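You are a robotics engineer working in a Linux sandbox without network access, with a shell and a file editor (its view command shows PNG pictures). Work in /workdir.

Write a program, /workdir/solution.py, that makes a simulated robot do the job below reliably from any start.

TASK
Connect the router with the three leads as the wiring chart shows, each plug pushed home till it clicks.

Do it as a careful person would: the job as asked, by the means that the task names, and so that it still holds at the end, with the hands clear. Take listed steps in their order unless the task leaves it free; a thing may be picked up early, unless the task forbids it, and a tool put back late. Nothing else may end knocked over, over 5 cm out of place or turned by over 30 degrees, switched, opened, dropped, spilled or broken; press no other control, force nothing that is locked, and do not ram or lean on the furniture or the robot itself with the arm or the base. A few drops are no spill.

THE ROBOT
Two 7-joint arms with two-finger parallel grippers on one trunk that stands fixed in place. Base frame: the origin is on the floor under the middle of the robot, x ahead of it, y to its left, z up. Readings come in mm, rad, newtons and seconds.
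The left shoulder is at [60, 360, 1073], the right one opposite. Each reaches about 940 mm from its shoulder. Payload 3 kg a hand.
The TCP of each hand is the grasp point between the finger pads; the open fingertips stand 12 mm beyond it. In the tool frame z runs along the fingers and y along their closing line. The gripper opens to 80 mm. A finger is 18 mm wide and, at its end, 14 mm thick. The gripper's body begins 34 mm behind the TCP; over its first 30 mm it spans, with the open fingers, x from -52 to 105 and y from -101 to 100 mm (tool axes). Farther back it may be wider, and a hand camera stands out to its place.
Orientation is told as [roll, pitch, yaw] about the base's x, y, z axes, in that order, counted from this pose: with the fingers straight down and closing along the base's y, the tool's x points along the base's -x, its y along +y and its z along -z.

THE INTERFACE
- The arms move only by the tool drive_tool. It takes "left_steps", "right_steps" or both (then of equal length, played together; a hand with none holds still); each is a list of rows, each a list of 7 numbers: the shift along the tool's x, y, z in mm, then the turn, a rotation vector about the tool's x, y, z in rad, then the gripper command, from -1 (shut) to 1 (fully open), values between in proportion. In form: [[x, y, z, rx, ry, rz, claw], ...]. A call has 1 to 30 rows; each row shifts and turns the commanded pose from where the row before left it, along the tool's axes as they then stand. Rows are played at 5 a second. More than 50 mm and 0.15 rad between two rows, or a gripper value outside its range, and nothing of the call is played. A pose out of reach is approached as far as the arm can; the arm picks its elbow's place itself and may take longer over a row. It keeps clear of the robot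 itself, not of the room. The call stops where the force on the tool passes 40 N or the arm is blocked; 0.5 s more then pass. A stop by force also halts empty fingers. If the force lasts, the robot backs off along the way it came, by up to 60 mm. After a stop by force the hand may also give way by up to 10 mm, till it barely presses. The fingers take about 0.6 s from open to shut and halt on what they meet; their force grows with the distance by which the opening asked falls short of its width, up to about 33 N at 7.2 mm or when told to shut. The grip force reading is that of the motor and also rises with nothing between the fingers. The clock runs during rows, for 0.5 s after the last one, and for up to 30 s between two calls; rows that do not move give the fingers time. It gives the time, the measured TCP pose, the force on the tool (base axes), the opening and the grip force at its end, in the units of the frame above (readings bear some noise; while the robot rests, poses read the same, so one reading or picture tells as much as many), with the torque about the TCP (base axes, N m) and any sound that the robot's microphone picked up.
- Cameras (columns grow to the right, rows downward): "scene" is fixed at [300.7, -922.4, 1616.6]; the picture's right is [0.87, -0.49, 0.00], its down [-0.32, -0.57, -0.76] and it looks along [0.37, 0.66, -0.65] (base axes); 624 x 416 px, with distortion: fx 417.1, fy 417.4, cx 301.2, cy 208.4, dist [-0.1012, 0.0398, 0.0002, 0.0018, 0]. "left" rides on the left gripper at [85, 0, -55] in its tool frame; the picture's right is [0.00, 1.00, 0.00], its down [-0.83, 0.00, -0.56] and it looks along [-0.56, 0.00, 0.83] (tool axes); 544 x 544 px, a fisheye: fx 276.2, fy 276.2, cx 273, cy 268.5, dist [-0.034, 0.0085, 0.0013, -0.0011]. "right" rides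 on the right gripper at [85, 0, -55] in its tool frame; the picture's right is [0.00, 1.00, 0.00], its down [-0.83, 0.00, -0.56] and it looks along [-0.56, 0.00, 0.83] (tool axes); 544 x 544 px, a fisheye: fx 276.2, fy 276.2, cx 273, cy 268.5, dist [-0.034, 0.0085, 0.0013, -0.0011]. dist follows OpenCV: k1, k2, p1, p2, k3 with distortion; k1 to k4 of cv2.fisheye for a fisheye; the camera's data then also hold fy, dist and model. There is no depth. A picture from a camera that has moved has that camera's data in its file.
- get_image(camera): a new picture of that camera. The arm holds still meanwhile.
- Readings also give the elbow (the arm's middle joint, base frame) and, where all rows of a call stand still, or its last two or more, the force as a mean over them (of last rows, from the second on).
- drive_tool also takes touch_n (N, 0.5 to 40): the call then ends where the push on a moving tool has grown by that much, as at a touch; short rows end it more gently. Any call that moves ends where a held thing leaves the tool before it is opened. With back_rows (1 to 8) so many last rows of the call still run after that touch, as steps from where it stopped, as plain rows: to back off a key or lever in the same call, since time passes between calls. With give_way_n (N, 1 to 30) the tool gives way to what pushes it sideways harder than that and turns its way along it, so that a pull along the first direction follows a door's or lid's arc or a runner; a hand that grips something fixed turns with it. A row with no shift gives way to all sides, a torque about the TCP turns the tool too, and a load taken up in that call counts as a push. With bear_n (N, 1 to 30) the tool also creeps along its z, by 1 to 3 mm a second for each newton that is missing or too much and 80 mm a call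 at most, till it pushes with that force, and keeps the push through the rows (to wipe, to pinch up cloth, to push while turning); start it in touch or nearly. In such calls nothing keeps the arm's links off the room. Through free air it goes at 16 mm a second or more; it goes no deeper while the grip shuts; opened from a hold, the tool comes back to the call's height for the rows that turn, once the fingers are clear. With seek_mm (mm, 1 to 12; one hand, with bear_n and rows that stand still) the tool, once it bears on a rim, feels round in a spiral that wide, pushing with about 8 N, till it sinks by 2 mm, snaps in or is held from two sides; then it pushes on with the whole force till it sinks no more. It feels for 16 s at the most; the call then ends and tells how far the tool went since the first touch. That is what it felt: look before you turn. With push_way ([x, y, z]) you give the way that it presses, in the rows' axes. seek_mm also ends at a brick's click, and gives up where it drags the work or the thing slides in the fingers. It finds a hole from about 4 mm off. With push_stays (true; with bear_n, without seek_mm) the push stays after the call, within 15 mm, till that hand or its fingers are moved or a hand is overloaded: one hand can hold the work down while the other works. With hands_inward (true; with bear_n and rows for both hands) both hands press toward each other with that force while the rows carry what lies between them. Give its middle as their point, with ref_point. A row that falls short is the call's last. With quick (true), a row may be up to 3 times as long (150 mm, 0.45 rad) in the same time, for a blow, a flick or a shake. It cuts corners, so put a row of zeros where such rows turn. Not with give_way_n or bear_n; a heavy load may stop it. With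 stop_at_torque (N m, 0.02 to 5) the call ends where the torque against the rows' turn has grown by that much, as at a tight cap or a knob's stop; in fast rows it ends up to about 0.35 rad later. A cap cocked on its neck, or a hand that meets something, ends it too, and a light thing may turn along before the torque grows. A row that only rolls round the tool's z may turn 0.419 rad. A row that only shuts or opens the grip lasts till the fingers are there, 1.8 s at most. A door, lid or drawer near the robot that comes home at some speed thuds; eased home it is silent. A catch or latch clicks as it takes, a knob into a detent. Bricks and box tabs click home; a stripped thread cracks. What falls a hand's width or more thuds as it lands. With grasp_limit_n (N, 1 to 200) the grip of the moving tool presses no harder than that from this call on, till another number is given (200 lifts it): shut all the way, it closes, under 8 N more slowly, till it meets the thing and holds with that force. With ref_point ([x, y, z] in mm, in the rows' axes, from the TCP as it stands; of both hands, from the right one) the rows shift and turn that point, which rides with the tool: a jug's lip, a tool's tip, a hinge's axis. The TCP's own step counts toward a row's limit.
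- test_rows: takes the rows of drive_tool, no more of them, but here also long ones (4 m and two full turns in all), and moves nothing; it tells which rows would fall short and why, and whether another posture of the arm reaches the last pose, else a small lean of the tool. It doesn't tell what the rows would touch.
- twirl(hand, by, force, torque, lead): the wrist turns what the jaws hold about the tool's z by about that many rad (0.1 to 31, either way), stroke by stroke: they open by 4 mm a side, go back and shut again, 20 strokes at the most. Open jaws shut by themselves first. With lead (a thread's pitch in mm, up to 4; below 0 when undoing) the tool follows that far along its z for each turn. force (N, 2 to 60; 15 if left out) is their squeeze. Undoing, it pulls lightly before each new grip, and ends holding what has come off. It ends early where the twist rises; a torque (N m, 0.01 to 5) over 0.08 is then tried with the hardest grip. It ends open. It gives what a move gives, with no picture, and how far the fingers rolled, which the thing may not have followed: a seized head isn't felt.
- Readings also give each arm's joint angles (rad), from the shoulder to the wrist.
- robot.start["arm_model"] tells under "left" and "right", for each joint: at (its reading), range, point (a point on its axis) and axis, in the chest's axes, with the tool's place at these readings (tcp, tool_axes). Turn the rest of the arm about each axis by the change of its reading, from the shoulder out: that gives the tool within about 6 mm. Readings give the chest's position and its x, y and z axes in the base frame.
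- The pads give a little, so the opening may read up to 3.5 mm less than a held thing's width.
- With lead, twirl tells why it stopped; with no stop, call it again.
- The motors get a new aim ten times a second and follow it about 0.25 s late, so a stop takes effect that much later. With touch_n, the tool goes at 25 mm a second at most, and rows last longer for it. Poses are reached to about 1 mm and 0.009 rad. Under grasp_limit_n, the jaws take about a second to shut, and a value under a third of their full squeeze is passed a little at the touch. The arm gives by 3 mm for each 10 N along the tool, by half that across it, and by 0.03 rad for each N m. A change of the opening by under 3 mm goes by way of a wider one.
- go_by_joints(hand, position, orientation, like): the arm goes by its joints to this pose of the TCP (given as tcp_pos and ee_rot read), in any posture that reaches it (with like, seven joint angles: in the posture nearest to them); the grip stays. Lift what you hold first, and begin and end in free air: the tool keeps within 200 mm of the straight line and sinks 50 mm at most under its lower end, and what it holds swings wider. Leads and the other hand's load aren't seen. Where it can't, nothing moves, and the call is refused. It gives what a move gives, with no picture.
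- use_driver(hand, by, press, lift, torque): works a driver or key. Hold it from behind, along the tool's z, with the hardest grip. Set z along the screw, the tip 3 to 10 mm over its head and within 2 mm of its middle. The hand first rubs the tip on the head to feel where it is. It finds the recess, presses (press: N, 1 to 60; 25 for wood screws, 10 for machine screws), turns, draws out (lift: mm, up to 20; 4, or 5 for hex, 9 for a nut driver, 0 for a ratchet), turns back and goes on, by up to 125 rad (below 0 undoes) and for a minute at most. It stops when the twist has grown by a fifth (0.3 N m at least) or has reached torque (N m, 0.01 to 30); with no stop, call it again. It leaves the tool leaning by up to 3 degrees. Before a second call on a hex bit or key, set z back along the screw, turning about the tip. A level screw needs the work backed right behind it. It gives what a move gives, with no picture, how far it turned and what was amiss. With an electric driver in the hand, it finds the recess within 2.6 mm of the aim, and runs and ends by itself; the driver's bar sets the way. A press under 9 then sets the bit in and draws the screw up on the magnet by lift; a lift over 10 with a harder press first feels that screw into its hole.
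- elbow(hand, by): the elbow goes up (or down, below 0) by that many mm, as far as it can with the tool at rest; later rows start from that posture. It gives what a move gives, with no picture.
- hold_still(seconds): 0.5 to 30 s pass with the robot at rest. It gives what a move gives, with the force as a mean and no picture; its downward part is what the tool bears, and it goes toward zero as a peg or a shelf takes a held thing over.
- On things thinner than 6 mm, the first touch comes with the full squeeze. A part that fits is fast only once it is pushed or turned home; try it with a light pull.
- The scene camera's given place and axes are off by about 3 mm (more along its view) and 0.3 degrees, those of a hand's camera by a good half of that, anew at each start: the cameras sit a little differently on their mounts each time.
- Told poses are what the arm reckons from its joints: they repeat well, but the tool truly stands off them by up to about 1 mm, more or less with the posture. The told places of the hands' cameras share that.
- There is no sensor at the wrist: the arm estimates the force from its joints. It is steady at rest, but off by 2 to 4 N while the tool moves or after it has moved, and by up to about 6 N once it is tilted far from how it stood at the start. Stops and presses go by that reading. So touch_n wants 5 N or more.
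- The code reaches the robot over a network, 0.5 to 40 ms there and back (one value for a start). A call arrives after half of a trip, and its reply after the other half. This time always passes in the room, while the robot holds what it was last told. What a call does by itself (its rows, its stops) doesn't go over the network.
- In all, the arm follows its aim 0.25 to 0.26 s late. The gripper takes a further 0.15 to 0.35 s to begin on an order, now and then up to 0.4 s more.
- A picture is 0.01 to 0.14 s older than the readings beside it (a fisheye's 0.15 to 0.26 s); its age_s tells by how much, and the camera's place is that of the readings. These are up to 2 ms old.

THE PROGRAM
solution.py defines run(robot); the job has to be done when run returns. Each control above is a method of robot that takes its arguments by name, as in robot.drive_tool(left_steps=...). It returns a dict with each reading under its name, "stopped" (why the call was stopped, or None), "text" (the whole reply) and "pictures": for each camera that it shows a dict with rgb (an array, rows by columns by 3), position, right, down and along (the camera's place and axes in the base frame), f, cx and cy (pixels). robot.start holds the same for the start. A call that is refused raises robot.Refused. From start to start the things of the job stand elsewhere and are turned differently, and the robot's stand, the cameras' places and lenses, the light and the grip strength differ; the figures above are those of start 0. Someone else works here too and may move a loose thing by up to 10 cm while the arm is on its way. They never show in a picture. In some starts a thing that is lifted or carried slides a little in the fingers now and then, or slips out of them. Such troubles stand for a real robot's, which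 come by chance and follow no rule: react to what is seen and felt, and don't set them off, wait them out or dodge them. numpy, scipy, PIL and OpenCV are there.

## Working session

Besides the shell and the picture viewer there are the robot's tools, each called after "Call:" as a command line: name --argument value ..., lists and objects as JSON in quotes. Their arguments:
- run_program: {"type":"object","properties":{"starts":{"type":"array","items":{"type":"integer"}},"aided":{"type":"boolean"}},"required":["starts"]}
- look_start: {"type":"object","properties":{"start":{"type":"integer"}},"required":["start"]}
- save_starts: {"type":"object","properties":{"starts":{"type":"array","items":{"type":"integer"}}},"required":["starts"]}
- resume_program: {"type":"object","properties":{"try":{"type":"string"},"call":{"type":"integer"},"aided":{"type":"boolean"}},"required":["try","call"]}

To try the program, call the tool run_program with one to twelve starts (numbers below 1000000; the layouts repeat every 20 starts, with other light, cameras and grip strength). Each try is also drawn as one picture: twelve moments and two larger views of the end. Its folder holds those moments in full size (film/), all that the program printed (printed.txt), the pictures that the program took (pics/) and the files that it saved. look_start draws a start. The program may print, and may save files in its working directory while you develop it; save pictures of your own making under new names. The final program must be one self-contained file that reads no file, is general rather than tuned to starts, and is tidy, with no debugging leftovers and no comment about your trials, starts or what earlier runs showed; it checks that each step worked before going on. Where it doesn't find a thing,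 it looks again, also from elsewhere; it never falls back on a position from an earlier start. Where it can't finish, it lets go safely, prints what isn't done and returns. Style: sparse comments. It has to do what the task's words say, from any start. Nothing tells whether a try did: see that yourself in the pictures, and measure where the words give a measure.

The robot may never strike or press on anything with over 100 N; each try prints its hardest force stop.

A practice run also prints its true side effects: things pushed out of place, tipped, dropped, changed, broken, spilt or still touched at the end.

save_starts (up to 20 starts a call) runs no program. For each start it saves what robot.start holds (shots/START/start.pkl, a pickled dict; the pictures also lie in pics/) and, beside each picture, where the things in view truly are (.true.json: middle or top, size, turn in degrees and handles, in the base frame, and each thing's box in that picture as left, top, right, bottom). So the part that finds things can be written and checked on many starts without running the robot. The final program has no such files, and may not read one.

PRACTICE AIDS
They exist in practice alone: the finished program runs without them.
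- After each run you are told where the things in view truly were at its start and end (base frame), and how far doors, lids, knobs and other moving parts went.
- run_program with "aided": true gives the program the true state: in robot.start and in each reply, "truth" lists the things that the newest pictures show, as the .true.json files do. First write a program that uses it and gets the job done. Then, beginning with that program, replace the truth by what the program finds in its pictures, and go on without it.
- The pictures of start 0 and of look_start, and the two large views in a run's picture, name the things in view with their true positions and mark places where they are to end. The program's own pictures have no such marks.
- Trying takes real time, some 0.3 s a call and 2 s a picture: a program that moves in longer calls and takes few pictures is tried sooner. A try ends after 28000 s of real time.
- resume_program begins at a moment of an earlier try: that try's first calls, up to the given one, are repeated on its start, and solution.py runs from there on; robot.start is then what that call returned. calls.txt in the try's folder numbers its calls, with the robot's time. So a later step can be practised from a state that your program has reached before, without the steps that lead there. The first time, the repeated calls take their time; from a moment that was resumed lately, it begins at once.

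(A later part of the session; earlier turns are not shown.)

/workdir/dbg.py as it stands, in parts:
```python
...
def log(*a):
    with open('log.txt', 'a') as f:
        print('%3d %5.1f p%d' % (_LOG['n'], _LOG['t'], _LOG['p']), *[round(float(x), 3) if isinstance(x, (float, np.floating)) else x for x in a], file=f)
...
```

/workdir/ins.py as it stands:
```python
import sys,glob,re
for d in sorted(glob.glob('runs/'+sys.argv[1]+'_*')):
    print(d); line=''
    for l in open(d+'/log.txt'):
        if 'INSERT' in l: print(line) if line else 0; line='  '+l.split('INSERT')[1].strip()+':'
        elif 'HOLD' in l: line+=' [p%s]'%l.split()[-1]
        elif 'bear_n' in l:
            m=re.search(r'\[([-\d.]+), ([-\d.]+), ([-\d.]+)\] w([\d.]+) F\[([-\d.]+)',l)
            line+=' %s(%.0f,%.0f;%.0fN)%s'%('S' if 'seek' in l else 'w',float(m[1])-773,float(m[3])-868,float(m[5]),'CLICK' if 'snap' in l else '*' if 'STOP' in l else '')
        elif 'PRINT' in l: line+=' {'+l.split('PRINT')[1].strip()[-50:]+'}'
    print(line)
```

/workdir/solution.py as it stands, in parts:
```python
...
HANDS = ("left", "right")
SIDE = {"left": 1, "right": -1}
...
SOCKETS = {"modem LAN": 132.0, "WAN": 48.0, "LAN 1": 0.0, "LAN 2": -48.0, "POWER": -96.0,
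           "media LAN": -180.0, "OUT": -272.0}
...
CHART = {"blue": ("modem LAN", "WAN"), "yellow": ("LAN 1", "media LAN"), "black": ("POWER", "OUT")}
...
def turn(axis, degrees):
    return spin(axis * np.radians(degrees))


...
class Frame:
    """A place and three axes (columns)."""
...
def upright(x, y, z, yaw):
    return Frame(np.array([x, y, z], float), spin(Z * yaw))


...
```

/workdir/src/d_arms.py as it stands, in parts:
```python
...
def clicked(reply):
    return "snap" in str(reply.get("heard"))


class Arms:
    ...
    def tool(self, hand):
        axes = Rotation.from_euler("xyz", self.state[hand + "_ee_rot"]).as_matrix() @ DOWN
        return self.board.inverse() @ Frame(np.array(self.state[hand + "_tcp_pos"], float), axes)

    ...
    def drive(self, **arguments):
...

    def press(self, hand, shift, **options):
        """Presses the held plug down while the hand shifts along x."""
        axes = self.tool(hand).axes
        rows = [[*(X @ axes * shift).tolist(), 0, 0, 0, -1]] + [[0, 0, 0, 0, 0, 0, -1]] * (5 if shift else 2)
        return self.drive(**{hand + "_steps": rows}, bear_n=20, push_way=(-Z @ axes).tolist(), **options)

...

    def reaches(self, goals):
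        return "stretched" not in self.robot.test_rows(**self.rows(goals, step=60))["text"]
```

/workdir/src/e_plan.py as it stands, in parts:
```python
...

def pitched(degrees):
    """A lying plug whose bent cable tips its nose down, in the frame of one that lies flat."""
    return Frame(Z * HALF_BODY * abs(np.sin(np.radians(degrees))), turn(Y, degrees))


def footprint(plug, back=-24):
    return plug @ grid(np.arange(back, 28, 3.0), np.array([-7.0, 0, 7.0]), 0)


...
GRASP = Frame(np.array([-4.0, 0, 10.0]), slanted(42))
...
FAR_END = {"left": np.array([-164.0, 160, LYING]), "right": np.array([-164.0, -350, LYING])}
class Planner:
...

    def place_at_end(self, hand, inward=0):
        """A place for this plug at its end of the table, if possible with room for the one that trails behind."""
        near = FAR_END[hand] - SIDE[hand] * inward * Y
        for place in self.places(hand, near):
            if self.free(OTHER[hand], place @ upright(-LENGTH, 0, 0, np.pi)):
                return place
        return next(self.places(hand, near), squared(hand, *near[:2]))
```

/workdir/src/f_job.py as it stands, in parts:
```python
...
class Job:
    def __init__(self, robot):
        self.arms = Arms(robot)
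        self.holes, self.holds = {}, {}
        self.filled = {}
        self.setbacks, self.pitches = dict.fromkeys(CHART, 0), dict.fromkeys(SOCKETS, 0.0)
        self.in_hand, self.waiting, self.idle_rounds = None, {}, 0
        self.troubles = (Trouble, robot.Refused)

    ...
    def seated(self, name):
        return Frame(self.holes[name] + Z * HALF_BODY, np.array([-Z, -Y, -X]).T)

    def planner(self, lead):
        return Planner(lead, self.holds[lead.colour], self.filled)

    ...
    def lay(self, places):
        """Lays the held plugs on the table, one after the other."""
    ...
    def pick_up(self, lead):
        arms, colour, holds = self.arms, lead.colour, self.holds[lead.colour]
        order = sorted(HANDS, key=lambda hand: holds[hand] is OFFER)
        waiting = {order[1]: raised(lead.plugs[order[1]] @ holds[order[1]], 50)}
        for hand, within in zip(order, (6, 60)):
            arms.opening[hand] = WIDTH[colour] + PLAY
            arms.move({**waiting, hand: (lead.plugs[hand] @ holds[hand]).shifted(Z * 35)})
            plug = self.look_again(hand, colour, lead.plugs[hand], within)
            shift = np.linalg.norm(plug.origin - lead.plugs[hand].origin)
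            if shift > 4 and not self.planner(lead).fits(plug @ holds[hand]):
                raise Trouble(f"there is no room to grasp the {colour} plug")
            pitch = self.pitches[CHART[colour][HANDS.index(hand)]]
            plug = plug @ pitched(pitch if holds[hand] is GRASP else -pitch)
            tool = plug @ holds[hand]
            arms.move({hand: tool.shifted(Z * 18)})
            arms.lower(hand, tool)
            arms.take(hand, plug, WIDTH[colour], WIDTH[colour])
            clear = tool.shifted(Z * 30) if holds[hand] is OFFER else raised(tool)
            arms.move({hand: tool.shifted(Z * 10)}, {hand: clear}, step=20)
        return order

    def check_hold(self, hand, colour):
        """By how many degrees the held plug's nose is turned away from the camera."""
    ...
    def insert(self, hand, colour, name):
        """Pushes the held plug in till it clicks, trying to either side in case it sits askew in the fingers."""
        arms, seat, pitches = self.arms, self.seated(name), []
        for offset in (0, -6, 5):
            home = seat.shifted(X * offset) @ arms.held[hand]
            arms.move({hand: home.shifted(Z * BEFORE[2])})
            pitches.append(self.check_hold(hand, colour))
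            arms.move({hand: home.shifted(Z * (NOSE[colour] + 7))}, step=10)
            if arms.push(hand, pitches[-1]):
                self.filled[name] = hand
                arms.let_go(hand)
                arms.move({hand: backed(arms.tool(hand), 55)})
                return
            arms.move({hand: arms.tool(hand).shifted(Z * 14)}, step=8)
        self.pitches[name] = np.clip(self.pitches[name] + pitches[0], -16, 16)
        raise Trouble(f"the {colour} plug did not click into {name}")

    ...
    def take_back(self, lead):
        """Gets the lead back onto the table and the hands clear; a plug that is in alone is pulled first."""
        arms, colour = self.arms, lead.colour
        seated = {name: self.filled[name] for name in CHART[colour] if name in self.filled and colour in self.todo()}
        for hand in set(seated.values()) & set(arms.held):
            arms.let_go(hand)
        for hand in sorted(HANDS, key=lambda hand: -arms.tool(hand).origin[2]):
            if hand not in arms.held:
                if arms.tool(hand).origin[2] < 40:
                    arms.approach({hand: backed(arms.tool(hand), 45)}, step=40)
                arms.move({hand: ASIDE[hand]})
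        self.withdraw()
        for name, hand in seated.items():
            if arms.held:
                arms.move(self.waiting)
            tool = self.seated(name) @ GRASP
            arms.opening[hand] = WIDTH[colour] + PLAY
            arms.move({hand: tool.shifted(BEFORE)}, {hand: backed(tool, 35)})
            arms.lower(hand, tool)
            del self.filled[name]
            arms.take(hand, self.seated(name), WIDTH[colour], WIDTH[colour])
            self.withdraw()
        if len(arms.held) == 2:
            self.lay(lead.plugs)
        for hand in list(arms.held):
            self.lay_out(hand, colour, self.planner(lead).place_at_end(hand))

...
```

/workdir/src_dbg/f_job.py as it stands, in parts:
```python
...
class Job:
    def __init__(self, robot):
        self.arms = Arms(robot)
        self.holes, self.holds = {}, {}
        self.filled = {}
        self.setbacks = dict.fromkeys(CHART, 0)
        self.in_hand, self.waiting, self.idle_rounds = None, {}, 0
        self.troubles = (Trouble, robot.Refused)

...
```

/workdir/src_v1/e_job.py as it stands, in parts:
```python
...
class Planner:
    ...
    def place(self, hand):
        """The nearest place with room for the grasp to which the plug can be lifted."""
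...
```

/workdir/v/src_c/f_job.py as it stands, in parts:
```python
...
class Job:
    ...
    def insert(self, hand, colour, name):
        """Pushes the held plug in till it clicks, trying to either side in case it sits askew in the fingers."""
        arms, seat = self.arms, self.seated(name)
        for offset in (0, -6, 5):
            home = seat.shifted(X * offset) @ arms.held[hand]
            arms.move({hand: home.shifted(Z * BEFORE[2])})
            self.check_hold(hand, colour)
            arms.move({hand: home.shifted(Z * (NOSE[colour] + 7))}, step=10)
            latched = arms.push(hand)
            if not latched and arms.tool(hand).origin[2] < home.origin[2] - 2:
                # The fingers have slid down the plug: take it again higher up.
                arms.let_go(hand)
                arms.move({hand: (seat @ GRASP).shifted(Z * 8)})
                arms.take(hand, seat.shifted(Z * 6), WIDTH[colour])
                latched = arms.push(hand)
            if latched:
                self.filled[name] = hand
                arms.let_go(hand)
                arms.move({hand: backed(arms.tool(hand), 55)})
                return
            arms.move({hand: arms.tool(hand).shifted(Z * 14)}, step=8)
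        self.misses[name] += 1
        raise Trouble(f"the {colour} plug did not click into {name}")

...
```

Call:
run_program --starts '[0,1,2]' --aided true

```text
start 0: the program ran to its end; ended at 595 s after 392 calls; force stops 0; side effects: none; picture: runs/044_start0/film.png
truly, at the start (base frame, mm): blue lead middle [694.0, -12.0, 803.0]; blue plug middle [697.0, 180.0, 806.0], turned -1.0 degrees; blue plug middle [692.0, -205.0, 806.0], turned 179.0 degrees; yellow lead middle [598.0, 0.0, 803.0]; yellow plug middle [603.0, 193.0, 806.0], turned -1.0 degrees; yellow plug middle [594.0, -192.0, 806.0], turned 179.0 degrees; black lead middle [621.0, -152.0, 803.0]; black plug middle [632.0, 38.0, 806.0], turned -3.0 degrees; black plug middle [610.0, -343.0, 806.0], turned 177.0 degrees
truly, at the end (base frame, mm): blue lead middle [621.0, -82.0, 803.0]; blue plug middle [624.0, 111.0, 806.0], turned 1.0 degrees; blue plug middle [618.0, -275.0, 806.0], turned 180.0 degrees; yellow lead middle [790.0, -59.0, 954.0]; yellow plug middle [782.0, 38.0, 859.0], turned 90.0 degrees; yellow plug middle [783.0, -142.0, 858.0], turned 90.0 degrees; black lead middle [791.0, -155.0, 956.0]; black plug middle [784.0, -58.0, 861.0], turned 92.0 degrees; black plug middle [784.0, -235.0, 861.0], turned 90.0 degrees; remote control middle [720.0, -400.0, 809.0], turned 160.0 degrees; wiring chart middle [884.0, -555.0, 933.0], turned -90.0 degrees; top sideboard drawer middle [712.0, -450.0, 630.0], slid to 0.0 (shut 0.0, open 308.0); blue pot lid middle [680.0, -700.0, 831.0], turned 90.0 degrees; blue-lidded travel pot middle [680.0, -700.0, 817.0], turned 90.0 degrees
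truly, parts that move: top sideboard drawer slides from 0 (shut) to 308 (open) mm: 0 at the start, 0 to 0 on the way, 0 at the end; left sideboard door turns from 0 (shut) to 108 (open) degrees: 0 at the start, 0 to 0 on the way, 0 at the end; middle sideboard drawer slides from 0 (shut) to 308 (open) mm: 0 at the start, 0 to 0 on the way, 0 at the end; yellow spray button slides from 0 (shut) to 5 (open) mm: -0 at the start, -0 to -0 on the way, -0 at the end
Trying again: the left hand ended 4 mm off its goal
Trying again: the left hand ended 4 mm off its goal
Trying again: the left hand ended 4 mm off its goal
Trying again: the left hand ended 4 mm off its goal
Not done: the blue lead from modem LAN to WAN

start 1: the program ran to its end; ended at 1230 s after 779 calls; force stops 0; side effects: none; picture: runs/044_start1/film.png
truly, at the start (base frame, mm): blue lead middle [658.0, 3.0, 804.0]; blue plug middle [601.0, 186.0, 806.0], turned 12.0 degrees; blue plug middle [708.0, -181.0, 806.0], turned -171.0 degrees; yellow lead middle [654.0, -2.0, 803.0]; yellow plug middle [667.0, 189.0, 806.0], turned -7.0 degrees; yellow plug middle [666.0, -194.0, 806.0], turned -172.0 degrees; black lead middle [611.0, -84.0, 803.0]; black plug middle [630.0, 101.0, 807.0], turned -17.0 degrees; black plug middle [646.0, -269.0, 806.0], turned -161.0 degrees; remote control middle [720.0, -400.0, 809.0], turned 160.0 degrees
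truly, at the end (base frame, mm): blue lead middle [625.0, -162.0, 805.0]; blue plug middle [586.0, 26.0, 806.0], turned -168.0 degrees; blue plug middle [647.0, -353.0, 807.0], turned 3.0 degrees; yellow lead middle [604.0, 16.0, 809.0]; yellow plug middle [596.0, 192.0, 810.0], turned 154.0 degrees; yellow plug middle [612.0, -152.0, 808.0], turned 36.0 degrees; black lead middle [794.0, -158.0, 954.0]; black plug middle [784.0, -58.0, 861.0], turned 89.0 degrees; black plug middle [784.0, -235.0, 861.0], turned 89.0 degrees; remote control middle [720.0, -400.0, 809.0], turned 160.0 degrees; folded blue t-shirt middle [652.0, 509.0, 771.0], turned -89.0 degrees; folded blue t-shirt middle [655.0, 513.0, 750.0], turned -91.0 degrees; wiring chart middle [884.0, -555.0, 933.0], turned -90.0 degrees; top sideboard drawer middle [712.0, -450.0, 630.0], slid to 0.0 (shut 0.0, open 308.0)
truly, parts that move: top sideboard drawer slides from 0 (shut) to 308 (open) mm: 0 at the start, 0 to 0 on the way, 0 at the end; yellow spray button slides from 0 (shut) to 5 (open) mm: -0 at the start, -0 to -0 on the way, -0 at the end; left sideboard door turns from 0 (shut) to 108 (open) degrees: 0 at the start, 0 to 0 on the way, -0 at the end
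Trying again: the black plug did not click into POWER
Trying again: the left hand ended 4 mm off its goal
Trying again: the left hand ended 4 mm off its goal
Trying again: the left hand ended 4 mm off its goal
Not done: the blue lead from modem LAN to WAN
Not done: the yellow lead from LAN 1 to media LAN

start 2: the program ran to its end; ended at 1205 s after 836 calls; force stops 0; side effects: none; picture: runs/044_start2/film.png
truly, at the start (base frame, mm): blue lead middle [708.0, -25.0, 803.0]; blue plug middle [719.0, 167.0, 806.0], turned -3.0 degrees; blue plug middle [698.0, -218.0, 806.0], turned 177.0 degrees; yellow lead middle [646.0, -1.0, 803.0]; yellow plug middle [633.0, 191.0, 806.0], turned 4.0 degrees; yellow plug middle [659.0, -193.0, 806.0], turned -176.0 degrees; black lead middle [605.0, -146.0, 803.0]; black plug middle [606.0, 45.0, 806.0], turned 0.0 degrees; black plug middle [604.0, -336.0, 806.0], turned 180.0 degrees
truly, at the end (base frame, mm): blue lead middle [633.0, -58.0, 803.0]; blue plug middle [632.0, 135.0, 806.0], turned 1.0 degrees; blue plug middle [632.0, -250.0, 806.0], turned -180.0 degrees; yellow lead middle [605.0, 8.0, 803.0]; yellow plug middle [581.0, 197.0, 806.0], turned 15.0 degrees; yellow plug middle [580.0, -180.0, 806.0], turned 165.0 degrees; black lead middle [784.0, -156.0, 956.0]; black plug middle [784.0, -58.0, 861.0], turned 90.0 degrees; black plug middle [782.0, -235.0, 861.0], turned 90.0 degrees; remote control middle [720.0, -400.0, 809.0], turned 160.0 degrees; folded blue t-shirt middle [652.0, 509.0, 771.0], turned -89.0 degrees; folded blue t-shirt middle [655.0, 513.0, 750.0], turned -91.0 degrees; blue pot lid middle [680.0, -700.0, 831.0], turned 90.0 degrees; wiring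 chart middle [882.0, -570.0, 933.0], turned -90.0 degrees; blue-lidded travel pot middle [680.0, -700.0, 817.0], turned 90.0 degrees; soap pump leaflet middle [878.0, 588.0, 873.0], turned -90.0 degrees
truly, parts that move: top sideboard drawer slides from 0 (shut) to 308 (open) mm: 0 at the start, 0 to 0 on the way, 0 at the end; left sideboard door turns from 0 (shut) to 108 (open) degrees: 0 at the start, 0 to 0 on the way, 0 at the end; yellow spray button slides from 0 (shut) to 5 (open) mm: -0 at the start, -0 to -0 on the way, -0 at the end
Trying again: the right hand ended 4 mm off its goal
Trying again: the right hand ended 4 mm off its goal
Trying again: the right hand ended 4 mm off its goal
Trying again: the right hand ended 4 mm off its goal
Not done: the blue lead from modem LAN to WAN
Not done: the yellow lead from LAN 1 to media LAN
```

```bash
cd /workdir && python3 ins.py 044
```

```text
runs/044_start0
  LAN 1 grasped with -10.0: [p5.5] S(-6,0;-2N)* w(-5,-3;-9N)CLICK
  media LAN grasped with 12.0: [p-9.8] S(-3,-5;3N)CLICK
  POWER grasped with 16.0: [p-3.8] S(2,1;-1N)* [p-5.2] S(1,-2;-0N)CLICK
  OUT grasped with 9.0: [p-2.8] S(-0,-4;-0N)CLICK {rying again: the left hand ended 4 mm off its goal} {rying again: the left hand ended 4 mm off its goal} {rying again: the left hand ended 4 mm off its goal} {rying again: the left hand ended 4 mm off its goal} {rying again: the left hand ended 4 mm off its goal} {rying again: the left hand ended 4 mm off its goal} {rying again: the left hand ended 3 mm off its goal} {rying again: the left hand ended 4 mm off its goal} {rying again: the left hand ended 4 mm off its goal} {rying again: the left hand ended 3 mm off its goal} {rying again: the left hand ended 4 mm off its goal} {rying again: the left hand ended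 4 mm off its goal} {Not done: the blue lead from modem LAN to WAN}
runs/044_start1
  POWER grasped with 16.0: [p-2.6] S(1,-1;-2N)* [p-8.1] S(-12,4;-2N) [p-0.6] S(2,-1;-3N)* {ing again: the black plug did not click into POWER}
  POWER grasped with 13.406: [p-0.7] S(-1,-3;-5N)CLICK
  OUT grasped with 9.0: [p-0.8] S(0,-4;-4N)CLICK {rying again: the left hand ended 4 mm off its goal} {rying again: the left hand ended 4 mm off its goal} {rying again: the left hand ended 4 mm off its goal} {rying again: the left hand ended 4 mm off its goal} {rying again: the left hand ended 5 mm off its goal} {rying again: the left hand ended 5 mm off its goal} {rying again: the left hand ended 5 mm off its goal} {rying again: the left hand ended 5 mm off its goal} {rying again: the left hand ended 4 mm off its goal} {rying again: the left hand ended 5 mm off its goal} {rying again: the left hand ended 5 mm off its goal} {rying again: the left hand ended 4 mm off its goal} {rying again: the left hand ended 8 mm off its goal} {rying again: the left hand ended 7 mm off its goal}
  LAN 1 grasped with -10.0: [p5.2] S(-0,6;-2N) [p11.3] S(-10,-1;-1N)* w(-9,-2;-10N) w(-5,-6;-5N)CLICK
  media LAN grasped with 12.0: [p-13.4] S(2,1;-2N)* w(2,-0;-2N) w(1,-1;5N) w(-0,-2;8N) w(-2,-2;12N) w(-3,-2;14N) [p3.6] S(-6,-3;1N)* [p2.2] S(6,5;3N) {gain: the yellow plug did not click into media LAN} {ing again: the right hand ended 31 mm off its goal} {Trying again: the right hand fell short} {Trying again: the right hand fell short} {again: the left hand did not get the plug squarely} {ing again: the right hand ended 31 mm off its goal} {again: the left hand did not get the plug squarely} {Not done: the blue lead from modem LAN to WAN} {Not done: the yellow lead from LAN 1 to media LAN}
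runs/044_start2
  POWER grasped with 9.0: [p-3.2] S(-1,-3;-1N)CLICK
  OUT grasped with -10.0: [p5.2] S(-4,3;-2N) [p5.4] S(-6,-4;0N)CLICK {ying again: the right hand ended 4 mm off its goal} {ying again: the right hand ended 4 mm off its goal} {ying again: the right hand ended 4 mm off its goal} {ying again: the right hand ended 4 mm off its goal} {ying again: the right hand ended 4 mm off its goal} {ying again: the right hand ended 4 mm off its goal} {ying again: the right hand ended 4 mm off its goal} {ying again: the right hand ended 4 mm off its goal} {ying again: the right hand ended 3 mm off its goal} {ying again: the right hand ended 4 mm off its goal} {ying again: the right hand ended 4 mm off its goal} {ying again: the right hand ended 3 mm off its goal} {rying again: the left hand ended 9 mm off its goal} {rying again: the left hand ended 9 mm off its goal} {rying again: the left hand ended 9 mm off its goal} {ying again: the left hand ended 10 mm off its goal} {ying again: the left hand ended 10 mm off its goal} {rying again: the left hand ended 9 mm off its goal} {Trying again: the left hand fell short} {Trying again: the left hand fell short} {rying again: the left hand ended 9 mm off its goal} {rying again: the left hand ended 9 mm off its goal} {Trying again: the left hand fell short} {Not done: the blue lead from modem LAN to WAN} {Not done: the yellow lead from LAN 1 to media LAN}
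```

```bash
cd /workdir && n=$(grep -n 'did not click into media' runs/044_start1/log.txt | cut -d: -f1) && sed -n "$((n-3)),$((n+62))p" runs/044_start1/log.txt | grep -v hold_ | sed -E "s/(bla|blu|rem)\[[^]]*\]y[-0-9]+t[0-9]+//g; s/ +/ /g; s/F\[/[/g" | cut -c1-230
```

```text
546 838.3 p114 .drive r [778.0, -142.8, 883.6] w14.2 [-0.4, 1.5, 0.2] 
547 855.8 p114 .drive {'bear_n': 20, 'seek_mm': 6} r [778.7, -147.9, 872.6] w14.5 [2.9, 2.2, 7.5] 
548 856.8 p114 .drive r [777.1, -148.6, 882.8] w14.5 [0.2, 1.1, 0.3] 
548 856.8 p114 PRINT Trying again: the yellow plug did not click into media LAN
549 859.1 p114 .drive l [603.0, 437.1, 1016.3] w26.1 [-1.4, 2.3, 0.2] 
550 860.4 p114 .drive r [777.0, -148.6, 910.1] w14.5 [-0.5, 0.8, -0.2] 
551 862.1 p114 .drive r [707.6, -147.6, 925.0] w14.5 [0.3, 1.3, -1.5] 
552 864.8 p114 .drive r [620.0, -220.0, 880.6] w14.2 [2.1, 1.6, -0.8] 
553 868.2 p114 .drive l [701.9, 40.0, 905.0] w25.1 [-2.6, 1.2, -0.3] 
554 869.3 p114 .drive l [746.0, 39.0, 887.0] w25.1 [-2.7, 3.2, -0.5] 
555 872.7 p114 .drive {'touch_n': 10} l [773.1, 37.4, 863.9] w25.1 [-1.8, 3.5, 0.0] 
556 874.0 p114 .drive l [773.2, 38.1, 863.7] w14.5 [-2.2, 6.2, -0.7] 
557 875.3 p114 .drive l [772.8, 37.2, 891.9] w14.5 [-3.5, 2.6, -2.5] HEARD pop
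558 876.4 p114 .drive l [703.9, 38.8, 904.9] w14.5 [-1.9, 1.5, -0.2] 
559 879.7 p114 .drive l [618.5, 133.4, 841.6] w14.5 [-0.1, -0.1, 0.6] r [583.1, -217.7, 840.6] w14.2 [0.3, 1.9, -0.4] 
560 881.2 p114 .drive l [619.2, 142.3, 824.0] w14.5 [0.2, 0.5, 0.3] 
561 882.9 p114 .drive {'touch_n': 10} l [619.8, 144.5, 817.0] w14.5 [0.8, 0.7, 1.9] 
562 884.0 p114 .drive l [619.5, 144.4, 816.8] w26.4 [1.0, 2.1, 1.9] 
563 884.7 p114 .drive l [619.1, 143.8, 833.6] w26.4 [1.2, 1.3, -0.5] 
564 886.2 p114 .drive l [618.5, 132.7, 890.4] w26.4 [0.3, 1.3, 0.0] 
565 887.7 p114 .drive r [583.0, -226.5, 825.7] w14.5 [-2.3, 1.6, 6.6] 
566 889.6 p114 .drive {'touch_n': 10} r [583.3, -226.9, 823.1] w14.5 [-1.7, 0.6, 2.6] STOP stopped in row 6 (right hand): the force on the tool changed by as much as was asked; the commanded pose now lies on the row's line, as far
567 890.8 p114 .drive r [582.3, -227.8, 823.1] w26.4 [-1.6, 0.7, 2.4] 
568 891.6 p114 .drive r [583.2, -227.7, 834.5] w26.4 [-1.0, -0.1, 1.1] 
569 893.1 p114 .drive r [582.2, -217.5, 890.6] w26.4 [-0.8, 1.6, -1.0] 
570 896.3 p114 .drive l [672.9, 167.2, 975.2] w79.9 [-3.6, 0.8, -0.1] r [673.4, -212.2, 976.0] w79.9 [0.3, 0.0, -0.2] 
572 897.3 p115 .truth left yel[616, 132, 809]y31t80 yel[542, -132, 721]y106t21
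573 897.3 p116 .truth right yel[616, 132, 809]y31t80 yel[542, -132, 721]y106t21
574 900.1 p116 .drive l [656.8, 27.7, 995.1] w79.9 [-2.2, 2.2, 0.8] r [658.3, -332.7, 995.6] w79.9 [-0.2, 1.5, 1.0] 
576 901.2 p117 .truth left yel[616, 132, 809]y31t80 yel[542, -132, 721]y106t21
577 901.2 p118 .truth right yel[616, 132, 809]y31t80 yel[542, -132, 721]y106t21
578 905.2 p118 .drive l [617.6, 131.2, 864.1] w24.8 [-1.3, 0.2, 1.3] r [603.2, -441.9, 1014.4] w79.9 [1.4, 0.6, 0.9] 
580 906.2 p119 .truth left yel[616, 132, 809]y31t80 yel[542, -132, 721]y106t21
581 909.5 p119 .drive {'touch_n': 10} l [617.2, 130.7, 818.9] w24.8 [-2.9, 1.6, 1.5] 
582 910.6 p119 .drive l [617.2, 130.7, 819.0] w14.2 [-2.8, 1.8, 1.5] 
583 911.5 p119 .drive l [615.8, 131.7, 843.1] w14.2 [-1.3, 1.5, -1.0] 
584 913.6 p119 .drive l [631.8, 10.6, 918.5] w14.2 [-2.2, 1.7, -1.2] 
585 915.5 p119 .drive l [610.3, 139.1, 843.4] w14.2 [-0.9, 1.3, 1.4] 
586 918.8 p119 .drive r [673.5, -213.0, 975.5] w79.9 [0.0, -0.9, 0.5] 
588 919.8 p120 .truth right yel[611, 141, 833]y0t86 yel[538, -132, 708]y116t26
589 923.5 p120 .drive r [601.8, -440.7, 1015.4] w79.9 [0.7, 0.8, -0.2] 
590 928.1 p120 .drive l [654.4, -1.6, 1208.3] w14.2 [0.2, 1.2, 0.2] 
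591 929.1 p120 .drive l [654.3, -27.7, 1209.3] w14.2 [-0.9, 1.1, -1.4] 
591 929.1 p120 SHORT left hand out of reach, approached as far as the arm can: row 2 (row 2: the arm is stretched; short by 10.0 mm and 0.0 rad)
593 935.3 p120 .drive l [655.5, 78.8, 1058.3] w14.2 [-2.1, 2.6, -0.2] 
594 937.8 p120 .drive l [611.4, 138.6, 843.9] w14.2 [-1.1, 2.6, 1.9] 
595 941.0 p120 .drive r [672.3, -213.1, 976.4] w79.9 [0.7, 0.2, 0.1] 
597 942.1 p121 .truth right yel[612, 142, 834]y0t86 yel[638, -125, 808]y-162t89
598 943.7 p121 .drive l [610.5, 139.9, 843.8] w14.2 [-1.7, 0.7, 0.2] 
599 944.5 p121 .drive l [611.6, 149.7, 826.7] w14.2 [-2.1, 0.6, -0.4] 
600 946.3 p121 .drive {'touch_n': 10} l [611.0, 148.5, 820.6] w14.2 [-2.8, 0.2, 0.8] 
601 947.6 p121 .drive l [611.0, 148.5, 820.7] w26.4 [-3.5, 0.1, 0.0] 
602 948.3 p121 .drive l [610.6, 148.8, 836.3] w26.4 [-1.6, 1.7, -2.0] 
603 949.2 p121 .drive l [611.6, 139.1, 894.4] w26.4 [-2.6, 3.3, -0.8] 
604 952.1 p121 .drive l [672.4, 168.1, 975.5] w79.9 [-2.8, 0.3, 0.5] r [672.6, -211.9, 975.6] w79.9 [0.2, -0.4, 1.1] 
606 953.1 p122 .truth left yel[609, 144, 809]y112t90 yel[638, -125, 809]y-55t91
607 953.1 p123 .truth right yel[609, 144, 809]y112t90 yel[638, -125, 809]y-55t91
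608 957.0 p123 .drive l [659.0, 29.1, 995.4] w79.9 [-2.3, 0.9, -0.5] r [657.1, -332.0, 994.8] w79.9 [-0.4, -0.4, -0.1] 
```

```bash
cd /workdir && python3 - <<'E'
def sub(f,a,b):
    s=open(f).read(); assert s.count(a)==1,(f,a,s.count(a)); open(f,'w').write(s.replace(a,b))
f='src/d_arms.py'
s=open(f).read()
a=s.index('    def press(self'); b=s.index('    def reaches')
s=s[:a]+'''    def press(self, hand, *shifts, **options):
        """Presses the held plug down while the hand shifts along x."""
        axes = self.tool(hand).axes
        rows = [[*(X @ axes * step).tolist(), 0, 0, 0, -1] for shift in shifts for step in (shift, 0, 0)]
        return self.drive(**{hand + "_steps": rows}, bear_n=20, push_way=(-Z @ axes).tolist(), **options)

    def push(self, hand, pitch):
        """Feels for the hole and pushes the plug in; True if it clicks. One that jams askew is rocked upright."""
        reply = self.press(hand, 0, seek_mm=6)
        if clicked(reply) or not reply["stopped"]:
            return clicked(reply)
        way = 1 if pitch > 2 else -1
        return any(clicked(self.press(hand, 4.5 * way, -2.5 * way, 0)) for _ in range(2 + int(abs(pitch) / 3)))

'''+s[b:]
open(f,'w').write(s)
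f='src/e_plan.py'
s=open(f).read()
a=s.index('def pitched'); b=s.index('def footprint')
s=s[:a]+s[b:]
a=s.index('    def place_at_end')
s=s[:a]+'''    def place_back(self, hand):
        """A place for this plug near its old one, but well inside the table's edge and no farther out."""
        plug = self.lead.plugs[hand]
        near = np.array([FAR_END[hand][0], plug.origin[1] - SIDE[hand] * 3])
        places = self.places(hand, near, lambda place: 2 * abs(place.origin[0] - near[0]))
        return next((place for place in places if SIDE[hand] * (place.origin[1] - near[1]) < 1), plug)

'''+s[a:]
open(f,'w').write(s)
f='src/f_job.py'
sub(f,'self.setbacks, self.pitches = dict.fromkeys(CHART, 0), dict.fromkeys(SOCKETS, 0.0)','self.setbacks = dict.fromkeys(CHART, 0)')
sub(f,'''            pitch = self.pitches[CHART[colour][HANDS.index(hand)]]
            plug = plug @ pitched(pitch if holds[hand] is GRASP else -pitch)
''','')
sub(f,'arms, seat, pitches = self.arms, self.seated(name), []\n        for offset in (0, -6, 5):','arms, seat = self.arms, self.seated(name)\n        for offset in (0, -6, 5, 0, 10):')
sub(f,'pitches.append(self.check_hold(hand, colour))','pitch = self.check_hold(hand, colour)')
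sub(f,'arms.push(hand, pitches[-1])','arms.push(hand, pitch)')
sub(f,'        self.pitches[name] = np.clip(self.pitches[name] + pitches[0], -16, 16)\n','')
sub(f,'            self.lay(lead.plugs)\n','            self.lay({hand: self.planner(lead).place_back(hand) for hand in HANDS})\n')
E
cat > e14.py <<'E'

PATIENCE=4
ROUNDS=12
VALS=[-11,12,16,-11,20,9]
_pu=Job.pick_up
_cnt={'n':0}
def _p(self,lead):
    la=self.look_again
    k=int(abs(self.arms.robot.start['left_tcp_pos'][0])*10)%6
    def la2(hand,colour,plug,within=6):
        pose=la(hand,colour,plug,within)
        p=VALS[(k+_cnt['n'])%6] if _cnt.get(colour+hand) is None else 0
        _cnt['n']+=1; _cnt[colour+hand]=p
        return pose@Frame(Z*(2.7 if p<0 else 0.8 if p else 0),turn(Y,p))
    self.look_again=la2
    try: return _pu(self,lead)
    finally: del self.look_again
Job.pick_up=_p
_ch=Job.check_hold
def _c(self,hand,colour):
    p=_ch(self,hand,colour); log('HOLD',colour,hand,round(p,1)); return p
Job.check_hold=_c
_ins=Job.insert
def _n(self,hand,colour,name):
    log('INSERT',name,'true',-_cnt.get(colour+HANDS[CHART[colour].index(name)],0)); _ins(self,hand,colour,name)
Job.insert=_n
E
sed -i "s/float(m\[3\])-868/float(m[3])-864.5/" ins.py; cat src/*.py e14.py dbg.py > solution.py; python3 -c "import ast;ast.parse(open('solution.py').read())"
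```

```text
(no output)
```

Call:
run_program --starts '[0,2,4]' --aided true

```text
start 0: the program ran to its end; ended at 246 s after 160 calls; force stops 0; side effects: none; picture: runs/045_start0/film.png
truly, at the start (base frame, mm): blue lead middle [694.0, -12.0, 803.0]; blue plug middle [697.0, 180.0, 806.0], turned -1.0 degrees; blue plug middle [692.0, -205.0, 806.0], turned 179.0 degrees; yellow lead middle [598.0, 0.0, 803.0]; yellow plug middle [603.0, 193.0, 806.0], turned -1.0 degrees; yellow plug middle [594.0, -192.0, 806.0], turned 179.0 degrees; black lead middle [621.0, -152.0, 803.0]; black plug middle [632.0, 38.0, 806.0], turned -3.0 degrees; black plug middle [610.0, -343.0, 806.0], turned 177.0 degrees
truly, at the end (base frame, mm): blue lead middle [791.0, 114.0, 961.0]; blue plug middle [784.0, 169.0, 859.0], turned 90.0 degrees; blue plug middle [784.0, 86.0, 859.0], turned 90.0 degrees; yellow lead middle [788.0, -59.0, 955.0]; yellow plug middle [782.0, 38.0, 859.0], turned 90.0 degrees; yellow plug middle [784.0, -143.0, 859.0], turned 90.0 degrees; black lead middle [783.0, -158.0, 955.0]; black plug middle [784.0, -58.0, 862.0], turned 89.0 degrees; black plug middle [782.0, -235.0, 861.0], turned 90.0 degrees; remote control middle [720.0, -400.0, 809.0], turned 160.0 degrees; folded blue t-shirt middle [652.0, 509.0, 771.0], turned -89.0 degrees; folded blue t-shirt middle [655.0, 513.0, 750.0], turned -91.0 degrees
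truly, parts that move: top sideboard drawer slides from 0 (shut) to 308 (open) mm: 0 at the start, 0 to 0 on the way, 0 at the end; left sideboard door turns from 0 (shut) to 108 (open) degrees: 0 at the start, 0 to 0 on the way, 0 at the end; middle sideboard drawer slides from 0 (shut) to 308 (open) mm: 0 at the start, 0 to 0 on the way, 0 at the end; yellow spray button slides from 0 (shut) to 5 (open) mm: -0 at the start, -0 to -0 on the way, -0 at the end

start 2: the program ran to its end; ended at 353 s after 234 calls; force stops 0; side effects: none; picture: runs/045_start2/film.png
truly, at the start (base frame, mm): blue lead middle [708.0, -25.0, 803.0]; blue plug middle [719.0, 167.0, 806.0], turned -3.0 degrees; blue plug middle [698.0, -218.0, 806.0], turned 177.0 degrees; yellow lead middle [646.0, -1.0, 803.0]; yellow plug middle [633.0, 191.0, 806.0], turned 4.0 degrees; yellow plug middle [659.0, -193.0, 806.0], turned -176.0 degrees; black lead middle [605.0, -146.0, 803.0]; black plug middle [606.0, 45.0, 806.0], turned 0.0 degrees; black plug middle [604.0, -336.0, 806.0], turned 180.0 degrees
truly, at the end (base frame, mm): blue lead middle [792.0, 117.0, 962.0]; blue plug middle [784.0, 169.0, 859.0], turned 90.0 degrees; blue plug middle [784.0, 86.0, 859.0], turned 90.0 degrees; yellow lead middle [784.0, -62.0, 954.0]; yellow plug middle [783.0, 38.0, 859.0], turned 90.0 degrees; yellow plug middle [782.0, -143.0, 859.0], turned 90.0 degrees; black lead middle [786.0, -155.0, 955.0]; black plug middle [783.0, -58.0, 860.0], turned 90.0 degrees; black plug middle [783.0, -235.0, 860.0], turned 90.0 degrees; remote control middle [720.0, -400.0, 809.0], turned 160.0 degrees; folded blue t-shirt middle [652.0, 509.0, 771.0], turned -89.0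 degrees
truly, parts that move: top sideboard drawer slides from 0 (shut) to 308 (open) mm: 0 at the start, 0 to 0 on the way, 0 at the end; left sideboard door turns from 0 (shut) to 108 (open) degrees: 0 at the start, 0 to 0 on the way, 0 at the end; middle sideboard drawer slides from 0 (shut) to 308 (open) mm: 0 at the start, 0 to 0 on the way, 0 at the end; yellow spray button slides from 0 (shut) to 5 (open) mm: -0 at the start, -0 to -0 on the way, -0 at the end
Trying again: the right hand fell short

start 4: the program ran to its end; ended at 609 s after 391 calls; force stops 2, the hardest at 40 N; side effects: none; picture: runs/045_start4/film.png
truly, at the start (base frame, mm): blue lead middle [712.0, -2.0, 803.0]; blue plug middle [702.0, 190.0, 806.0], turned 3.0 degrees; blue plug middle [732.0, -194.0, 806.0], turned -171.0 degrees; yellow lead middle [653.0, -1.0, 803.0]; yellow plug middle [641.0, 190.0, 806.0], turned 0.0 degrees; yellow plug middle [700.0, -186.0, 806.0], turned -159.0 degrees; black lead middle [620.0, -138.0, 803.0]; black plug middle [614.0, 53.0, 806.0], turned 3.0 degrees; black plug middle [631.0, -329.0, 806.0], turned -177.0 degrees; remote control middle [720.0, -400.0, 809.0], turned 160.0 degrees
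truly, at the end (base frame, mm): blue lead middle [622.0, -25.0, 809.0]; blue plug middle [620.0, 166.0, 809.0], turned 87.0 degrees; blue plug middle [671.0, -200.0, 808.0], turned -38.0 degrees; yellow lead middle [789.0, -60.0, 954.0]; yellow plug middle [782.0, 38.0, 859.0], turned 89.0 degrees; yellow plug middle [784.0, -143.0, 859.0], turned 90.0 degrees; black lead middle [795.0, -156.0, 954.0]; black plug middle [783.0, -58.0, 860.0], turned 90.0 degrees; black plug middle [783.0, -235.0, 860.0], turned 90.0 degrees; remote control middle [720.0, -400.0, 809.0], turned 160.0 degrees; folded blue t-shirt middle [652.0, 509.0, 771.0], turned -89.0 degrees; folded blue t-shirt middle [655.0, 513.0, 750.0], turned -91.0 degrees; wiring chart middle [884.0, -555.0, 933.0], turned -90.0 degrees; top sideboard drawer middle [712.0, -450.0, 630.0], slid to 0.0 (shut 0.0, open 308.0)
truly, parts that move: top sideboard drawer slides from 0 (shut) to 308 (open) mm: 0 at the start, 0 to 0 on the way, 0 at the end; yellow spray button slides from 0 (shut) to 5 (open) mm: -0 at the start, -0 to -0 on the way, -0 at the end; left sideboard door turns from 0 (shut) to 108 (open) degrees: 0 at the start, 0 to 0 on the way, 0 at the end; middle sideboard drawer slides from 0 (shut) to 308 (open) mm: 0 at the start, 0 to 0 on the way, 0 at the end
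Trying again: the right hand fell short
Trying again: the right hand ended 8 mm off its goal
Trying again: the blue plug has slid in the right hand
Trying again: the right hand fell short
Not done: the blue lead from modem LAN to WAN
```

```bash
cd /workdir && python3 ins.py 045
```

```text
runs/045_start0
  LAN 1 true 11: [p2.8] S(-6,4;-0N)* w(-4,-1;-6N)CLICK
  media LAN true -12: [p-10.5] S(2,-2;1N)CLICK
  POWER true -16: [p-13.9] S(4,2;0N)* w(3,-1;0N)CLICK
  OUT true 11: [p5.1] S(-6,-0;-2N)CLICK
  modem LAN true -20: [p-19.2] S(7,4;-5N)* w(6,4;-2N) w(6,3;1N) w(3,-0;2N) w(0,-3;-2N)CLICK
  WAN true -9: [p-7.6] S(2,-2;2N)CLICK
runs/045_start2
  POWER true -12: [p0.1] S(2,2;-1N)CLICK
  OUT true -16: [p2.6] S(4,3;0N)* w(5,3;-9N) w(7,2;-9N) {Trying again: the right hand fell short}
  POWER true 0: [p2.3] S(-1,-0;0N)CLICK
  OUT true 0: [p5.8] S(-1,-2;-0N)CLICK
  LAN 1 true -9: [p-10.1] S(1,0;-1N)CLICK
  media LAN true 11: [p5.2] S(2,11;2N) [p11.0] S(-10,4;1N)* w(-8,3;-3N) w(-5,-1;-2N)CLICK
  modem LAN true -12: [p-8.7] S(0,-1;-0N)CLICK
  WAN true -16: [p-8.3] S(4,7;-0N)* w(3,5;1N) w(-0,-0;-1N)CLICK
runs/045_start4
  POWER true -9: [p5.2] S(1,-3;3N)CLICK
  OUT true 11: [p5.1] S(5,3;2N) [p0.0] S(-14,-2;-1N)* w(-16,-4;-6N) w(-16,-4;-3N) {Trying again: the right hand fell short} {ying again: the right hand ended 8 mm off its goal}
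  POWER true 0: [p4.8] S(-1,-1;3N)CLICK
  OUT true 0: [p4.8] S(1,-2;-1N)CLICK
  LAN 1 true 11: [p5.9] S(-4,-3;4N)CLICK
  media LAN true -20: [p0.0] S(1,-4;1N)CLICK
  modem LAN true -9: [p-3.2] S(1,-2;1N)CLICK
  WAN true 11: [p8.3] S(-3,2;2N) [p16.8] S(-6,-4;-1N)* w(-3,-4;-1N) w(-2,-4;-3N) w(-0,-4;-3N) w(2,-4;-0N)* w(5,-4;1N) w(5,-4;-2N) w(7,-4;-1N)* {ng again: the blue plug has slid in the right hand} {Trying again: the right hand fell short} {ing again: the right hand ended 12 mm off its goal} {ing again: the right hand ended 11 mm off its goal} {ying again: the plug slipped out of the right hand} {Not done: the blue lead from modem LAN to WAN}
```

```bash
cd /workdir && f() { n=$(grep -n "$2" runs/$1/log.txt | sed -n "$3p" | cut -d: -f1); sed -n "$((n-$4)),$((n+$5))p" runs/$1/log.txt | grep -v 'hold_\|truth' | sed -E "s/ +/ /g; s/F\[/[/g; s/the commanded pose.*//" | cut -c1-210; echo; }; f 045_start2 'fell short' 1 5 5; f 045_start4 'fell short' 1 5 12; f 045_start4 'has slid' 1 20 3; grep -B1 -A0 'HOLD blue right' runs/045_start4/log.txt | grep -o 'blu\[[^ ]* [^ ]* [^ ]*' | tr '\n' ' '
```

```text
 56 65.9 p14 .drive r [775.3, -235.8, 882.5] w12.0 [-0.6, -1.8, 0.3] 
 57 74.5 p14 .drive {'bear_n': 20, 'seek_mm': 6} r [777.4, -235.1, 867.7] w12.0 [0.1, -0.8, 1.5] STOP stopped in row 3 (right hand): it sank and bears again, or is held from two sides; 
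 58 76.8 p14 .drive {'bear_n': 20} r [778.4, -235.3, 867.6] w12.0 [-9.2, -3.3, 19.1] 
 59 79.2 p14 .drive {'bear_n': 20} r [779.9, -235.1, 866.8] w12.0 [-9.0, -2.6, 18.8] 
 60 80.1 p14 .drive r [780.2, -235.1, 867.0] w12.0 [-4.0, -2.7, -3.4] 
 60 80.1 p14 PRINT Trying again: the right hand fell short
 61 82.2 p14 .drive l [601.4, 437.0, 1017.3] w26.0 [-0.9, -1.7, 0.9] 
 62 83.5 p14 .drive r [781.6, -235.0, 897.7] w12.0 [0.2, -2.0, 0.0] 
 63 84.4 p14 .drive r [710.7, -236.4, 908.8] w12.0 [0.4, -2.3, -0.2] 
 64 87.1 p14 .drive r [621.4, -316.6, 881.6] w12.0 [0.7, -1.0, 0.0] 
 65 90.2 p14 .drive l [703.5, -59.1, 904.1] w23.2 [0.0, -2.0, 1.0] 

 78 110.7 p18 .drive r [766.3, -235.6, 879.6] w12.5 [0.0, -0.4, -1.1] 
 79 119.1 p18 .drive {'bear_n': 20, 'seek_mm': 6} r [758.9, -234.2, 862.1] w12.5 [-0.9, -1.2, -1.8] STOP stopped in row 3 (right hand): it sank and bears again, or is held from two sides; 
 80 121.4 p18 .drive {'bear_n': 20} r [757.4, -234.2, 860.5] w12.5 [-6.4, -2.0, 20.5] 
 81 123.7 p18 .drive {'bear_n': 20} r [757.4, -234.2, 860.5] w12.5 [-2.6, -3.0, 19.6] 
 82 124.6 p18 .drive r [757.4, -234.1, 861.6] w12.5 [3.3, -1.9, 0.3] 
 82 124.6 p18 PRINT Trying again: the right hand fell short
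 83 126.7 p18 .drive l [602.6, 437.5, 1015.7] w26.2 [-0.5, -0.8, 0.8] 
 84 128.0 p18 .drive r [756.1, -233.2, 888.7] w12.5 [-0.6, -2.3, -1.0] 
 85 129.1 p18 .drive r [687.3, -234.6, 904.5] w12.5 [1.0, -1.8, -1.1] 
 86 131.6 p18 .drive r [620.3, -317.5, 879.6] w12.5 [0.5, -0.5, 0.4] 
 87 135.4 p18 .drive l [704.1, -56.2, 904.6] w23.4 [2.4, -0.4, 0.0] 
 88 137.1 p18 .drive l [745.9, -60.3, 887.1] w23.4 [1.8, 1.5, -0.5] 
 89 139.7 p18 .drive {'touch_n': 10} l [773.0, -58.3, 864.1] w23.4 [1.3, 0.3, 1.1] 
 90 141.0 p18 .drive l [772.9, -58.3, 864.1] w12.5 [1.5, 0.7, 0.7] 
 91 142.3 p18 .drive l [773.2, -57.7, 891.9] w12.5 [1.9, 1.9, -0.4] HEARD pop
 92 143.4 p18 .drive l [702.8, -58.4, 906.0] w12.5 [2.2, 0.1, 1.2] 
 93 146.5 p18 .drive l [599.0, 33.2, 841.3] w12.5 [-0.3, -0.3, -0.4] r [619.7, -311.2, 840.9] w12.5 [0.3, -0.7, 0.1] 
 94 148.0 p18 .drive l [597.6, 44.1, 823.8] w12.5 [0.1, -1.2, 0.7] 

276 417.4 p52 .drive r [772.9, 85.6, 883.6] w14.4 [-0.5, -0.2, -2.2] 
277 435.1 p52 .drive {'bear_n': 20, 'seek_mm': 6} r [769.7, 82.3, 866.7] w14.4 [2.1, -2.2, 4.6] 
278 436.2 p52 .drive r [768.3, 82.1, 876.9] w14.4 [0.1, -1.2, -1.7] 
279 437.1 p52 .drive r [767.6, 85.7, 905.4] w14.4 [-1.6, -0.5, -1.8] 
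281 438.1 p53 HOLD blue right 16.8
282 439.4 p53 .drive r [766.5, 84.8, 883.1] w14.4 [-1.5, -0.9, -0.9] 
283 449.4 p53 .drive {'bear_n': 20, 'seek_mm': 6} r [766.7, 82.6, 860.2] w14.7 [-1.0, -1.6, -0.8] STOP stopped in row 3 (right hand): it sank and bears again, or is held from two sides; 
284 451.7 p53 .drive {'bear_n': 20} r [770.1, 83.3, 860.1] w14.7 [-1.0, -2.4, 19.7] 
285 454.0 p53 .drive {'bear_n': 20} r [771.1, 83.5, 860.2] w14.7 [-3.2, -3.7, 20.1] 
286 456.3 p53 .drive {'bear_n': 20} r [772.6, 84.2, 860.1] w14.7 [-2.9, -2.0, 20.1] 
287 457.2 p53 .drive {'bear_n': 20} r [774.6, 85.5, 860.1] w14.7 [-0.2, 0.2, 3.2] STOP stopped in row 3 (right hand): the force on the tool passed its limit at 40 N (the readings are from after the stop); 
288 459.6 p53 .drive {'bear_n': 20} r [778.3, 86.1, 860.2] w14.7 [0.6, -3.0, 20.1] 
289 461.9 p53 .drive {'bear_n': 20} r [778.4, 86.2, 860.3] w14.7 [-2.0, -4.0, 19.8] 
290 462.7 p53 .drive {'bear_n': 20} r [780.0, 86.5, 860.1] w14.7 [-1.2, -3.6, 1.5] STOP stopped in row 2 (right hand): the force on the tool passed its limit at 40 N (the readings are from after the stop); 
291 463.6 p53 .drive r [779.7, 86.7, 872.9] w14.7 [1.0, -0.7, -0.9] 
292 464.5 p53 .drive r [777.7, 84.7, 905.7] w14.7 [1.2, -1.8, -1.5] 
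294 465.5 p54 PRINT Trying again: the blue plug has slid in the right hand
295 466.8 p54 .drive l [603.0, 437.1, 1015.4] w26.2 [-0.3, 1.4, -0.7] 
296 468.3 p54 .drive r [777.4, 85.0, 933.6] w14.7 [-0.5, -1.5, -1.0] 
297 469.3 p54 .drive r [708.0, 84.3, 947.9] w14.7 [0.7, -0.9, -0.8] 

blu[784, 169, 859]y90t2 blu[785, 85, 902]y91t9 blu[783, 169, 859]y90t2 blu[782, 86, 906]y90t34 
```

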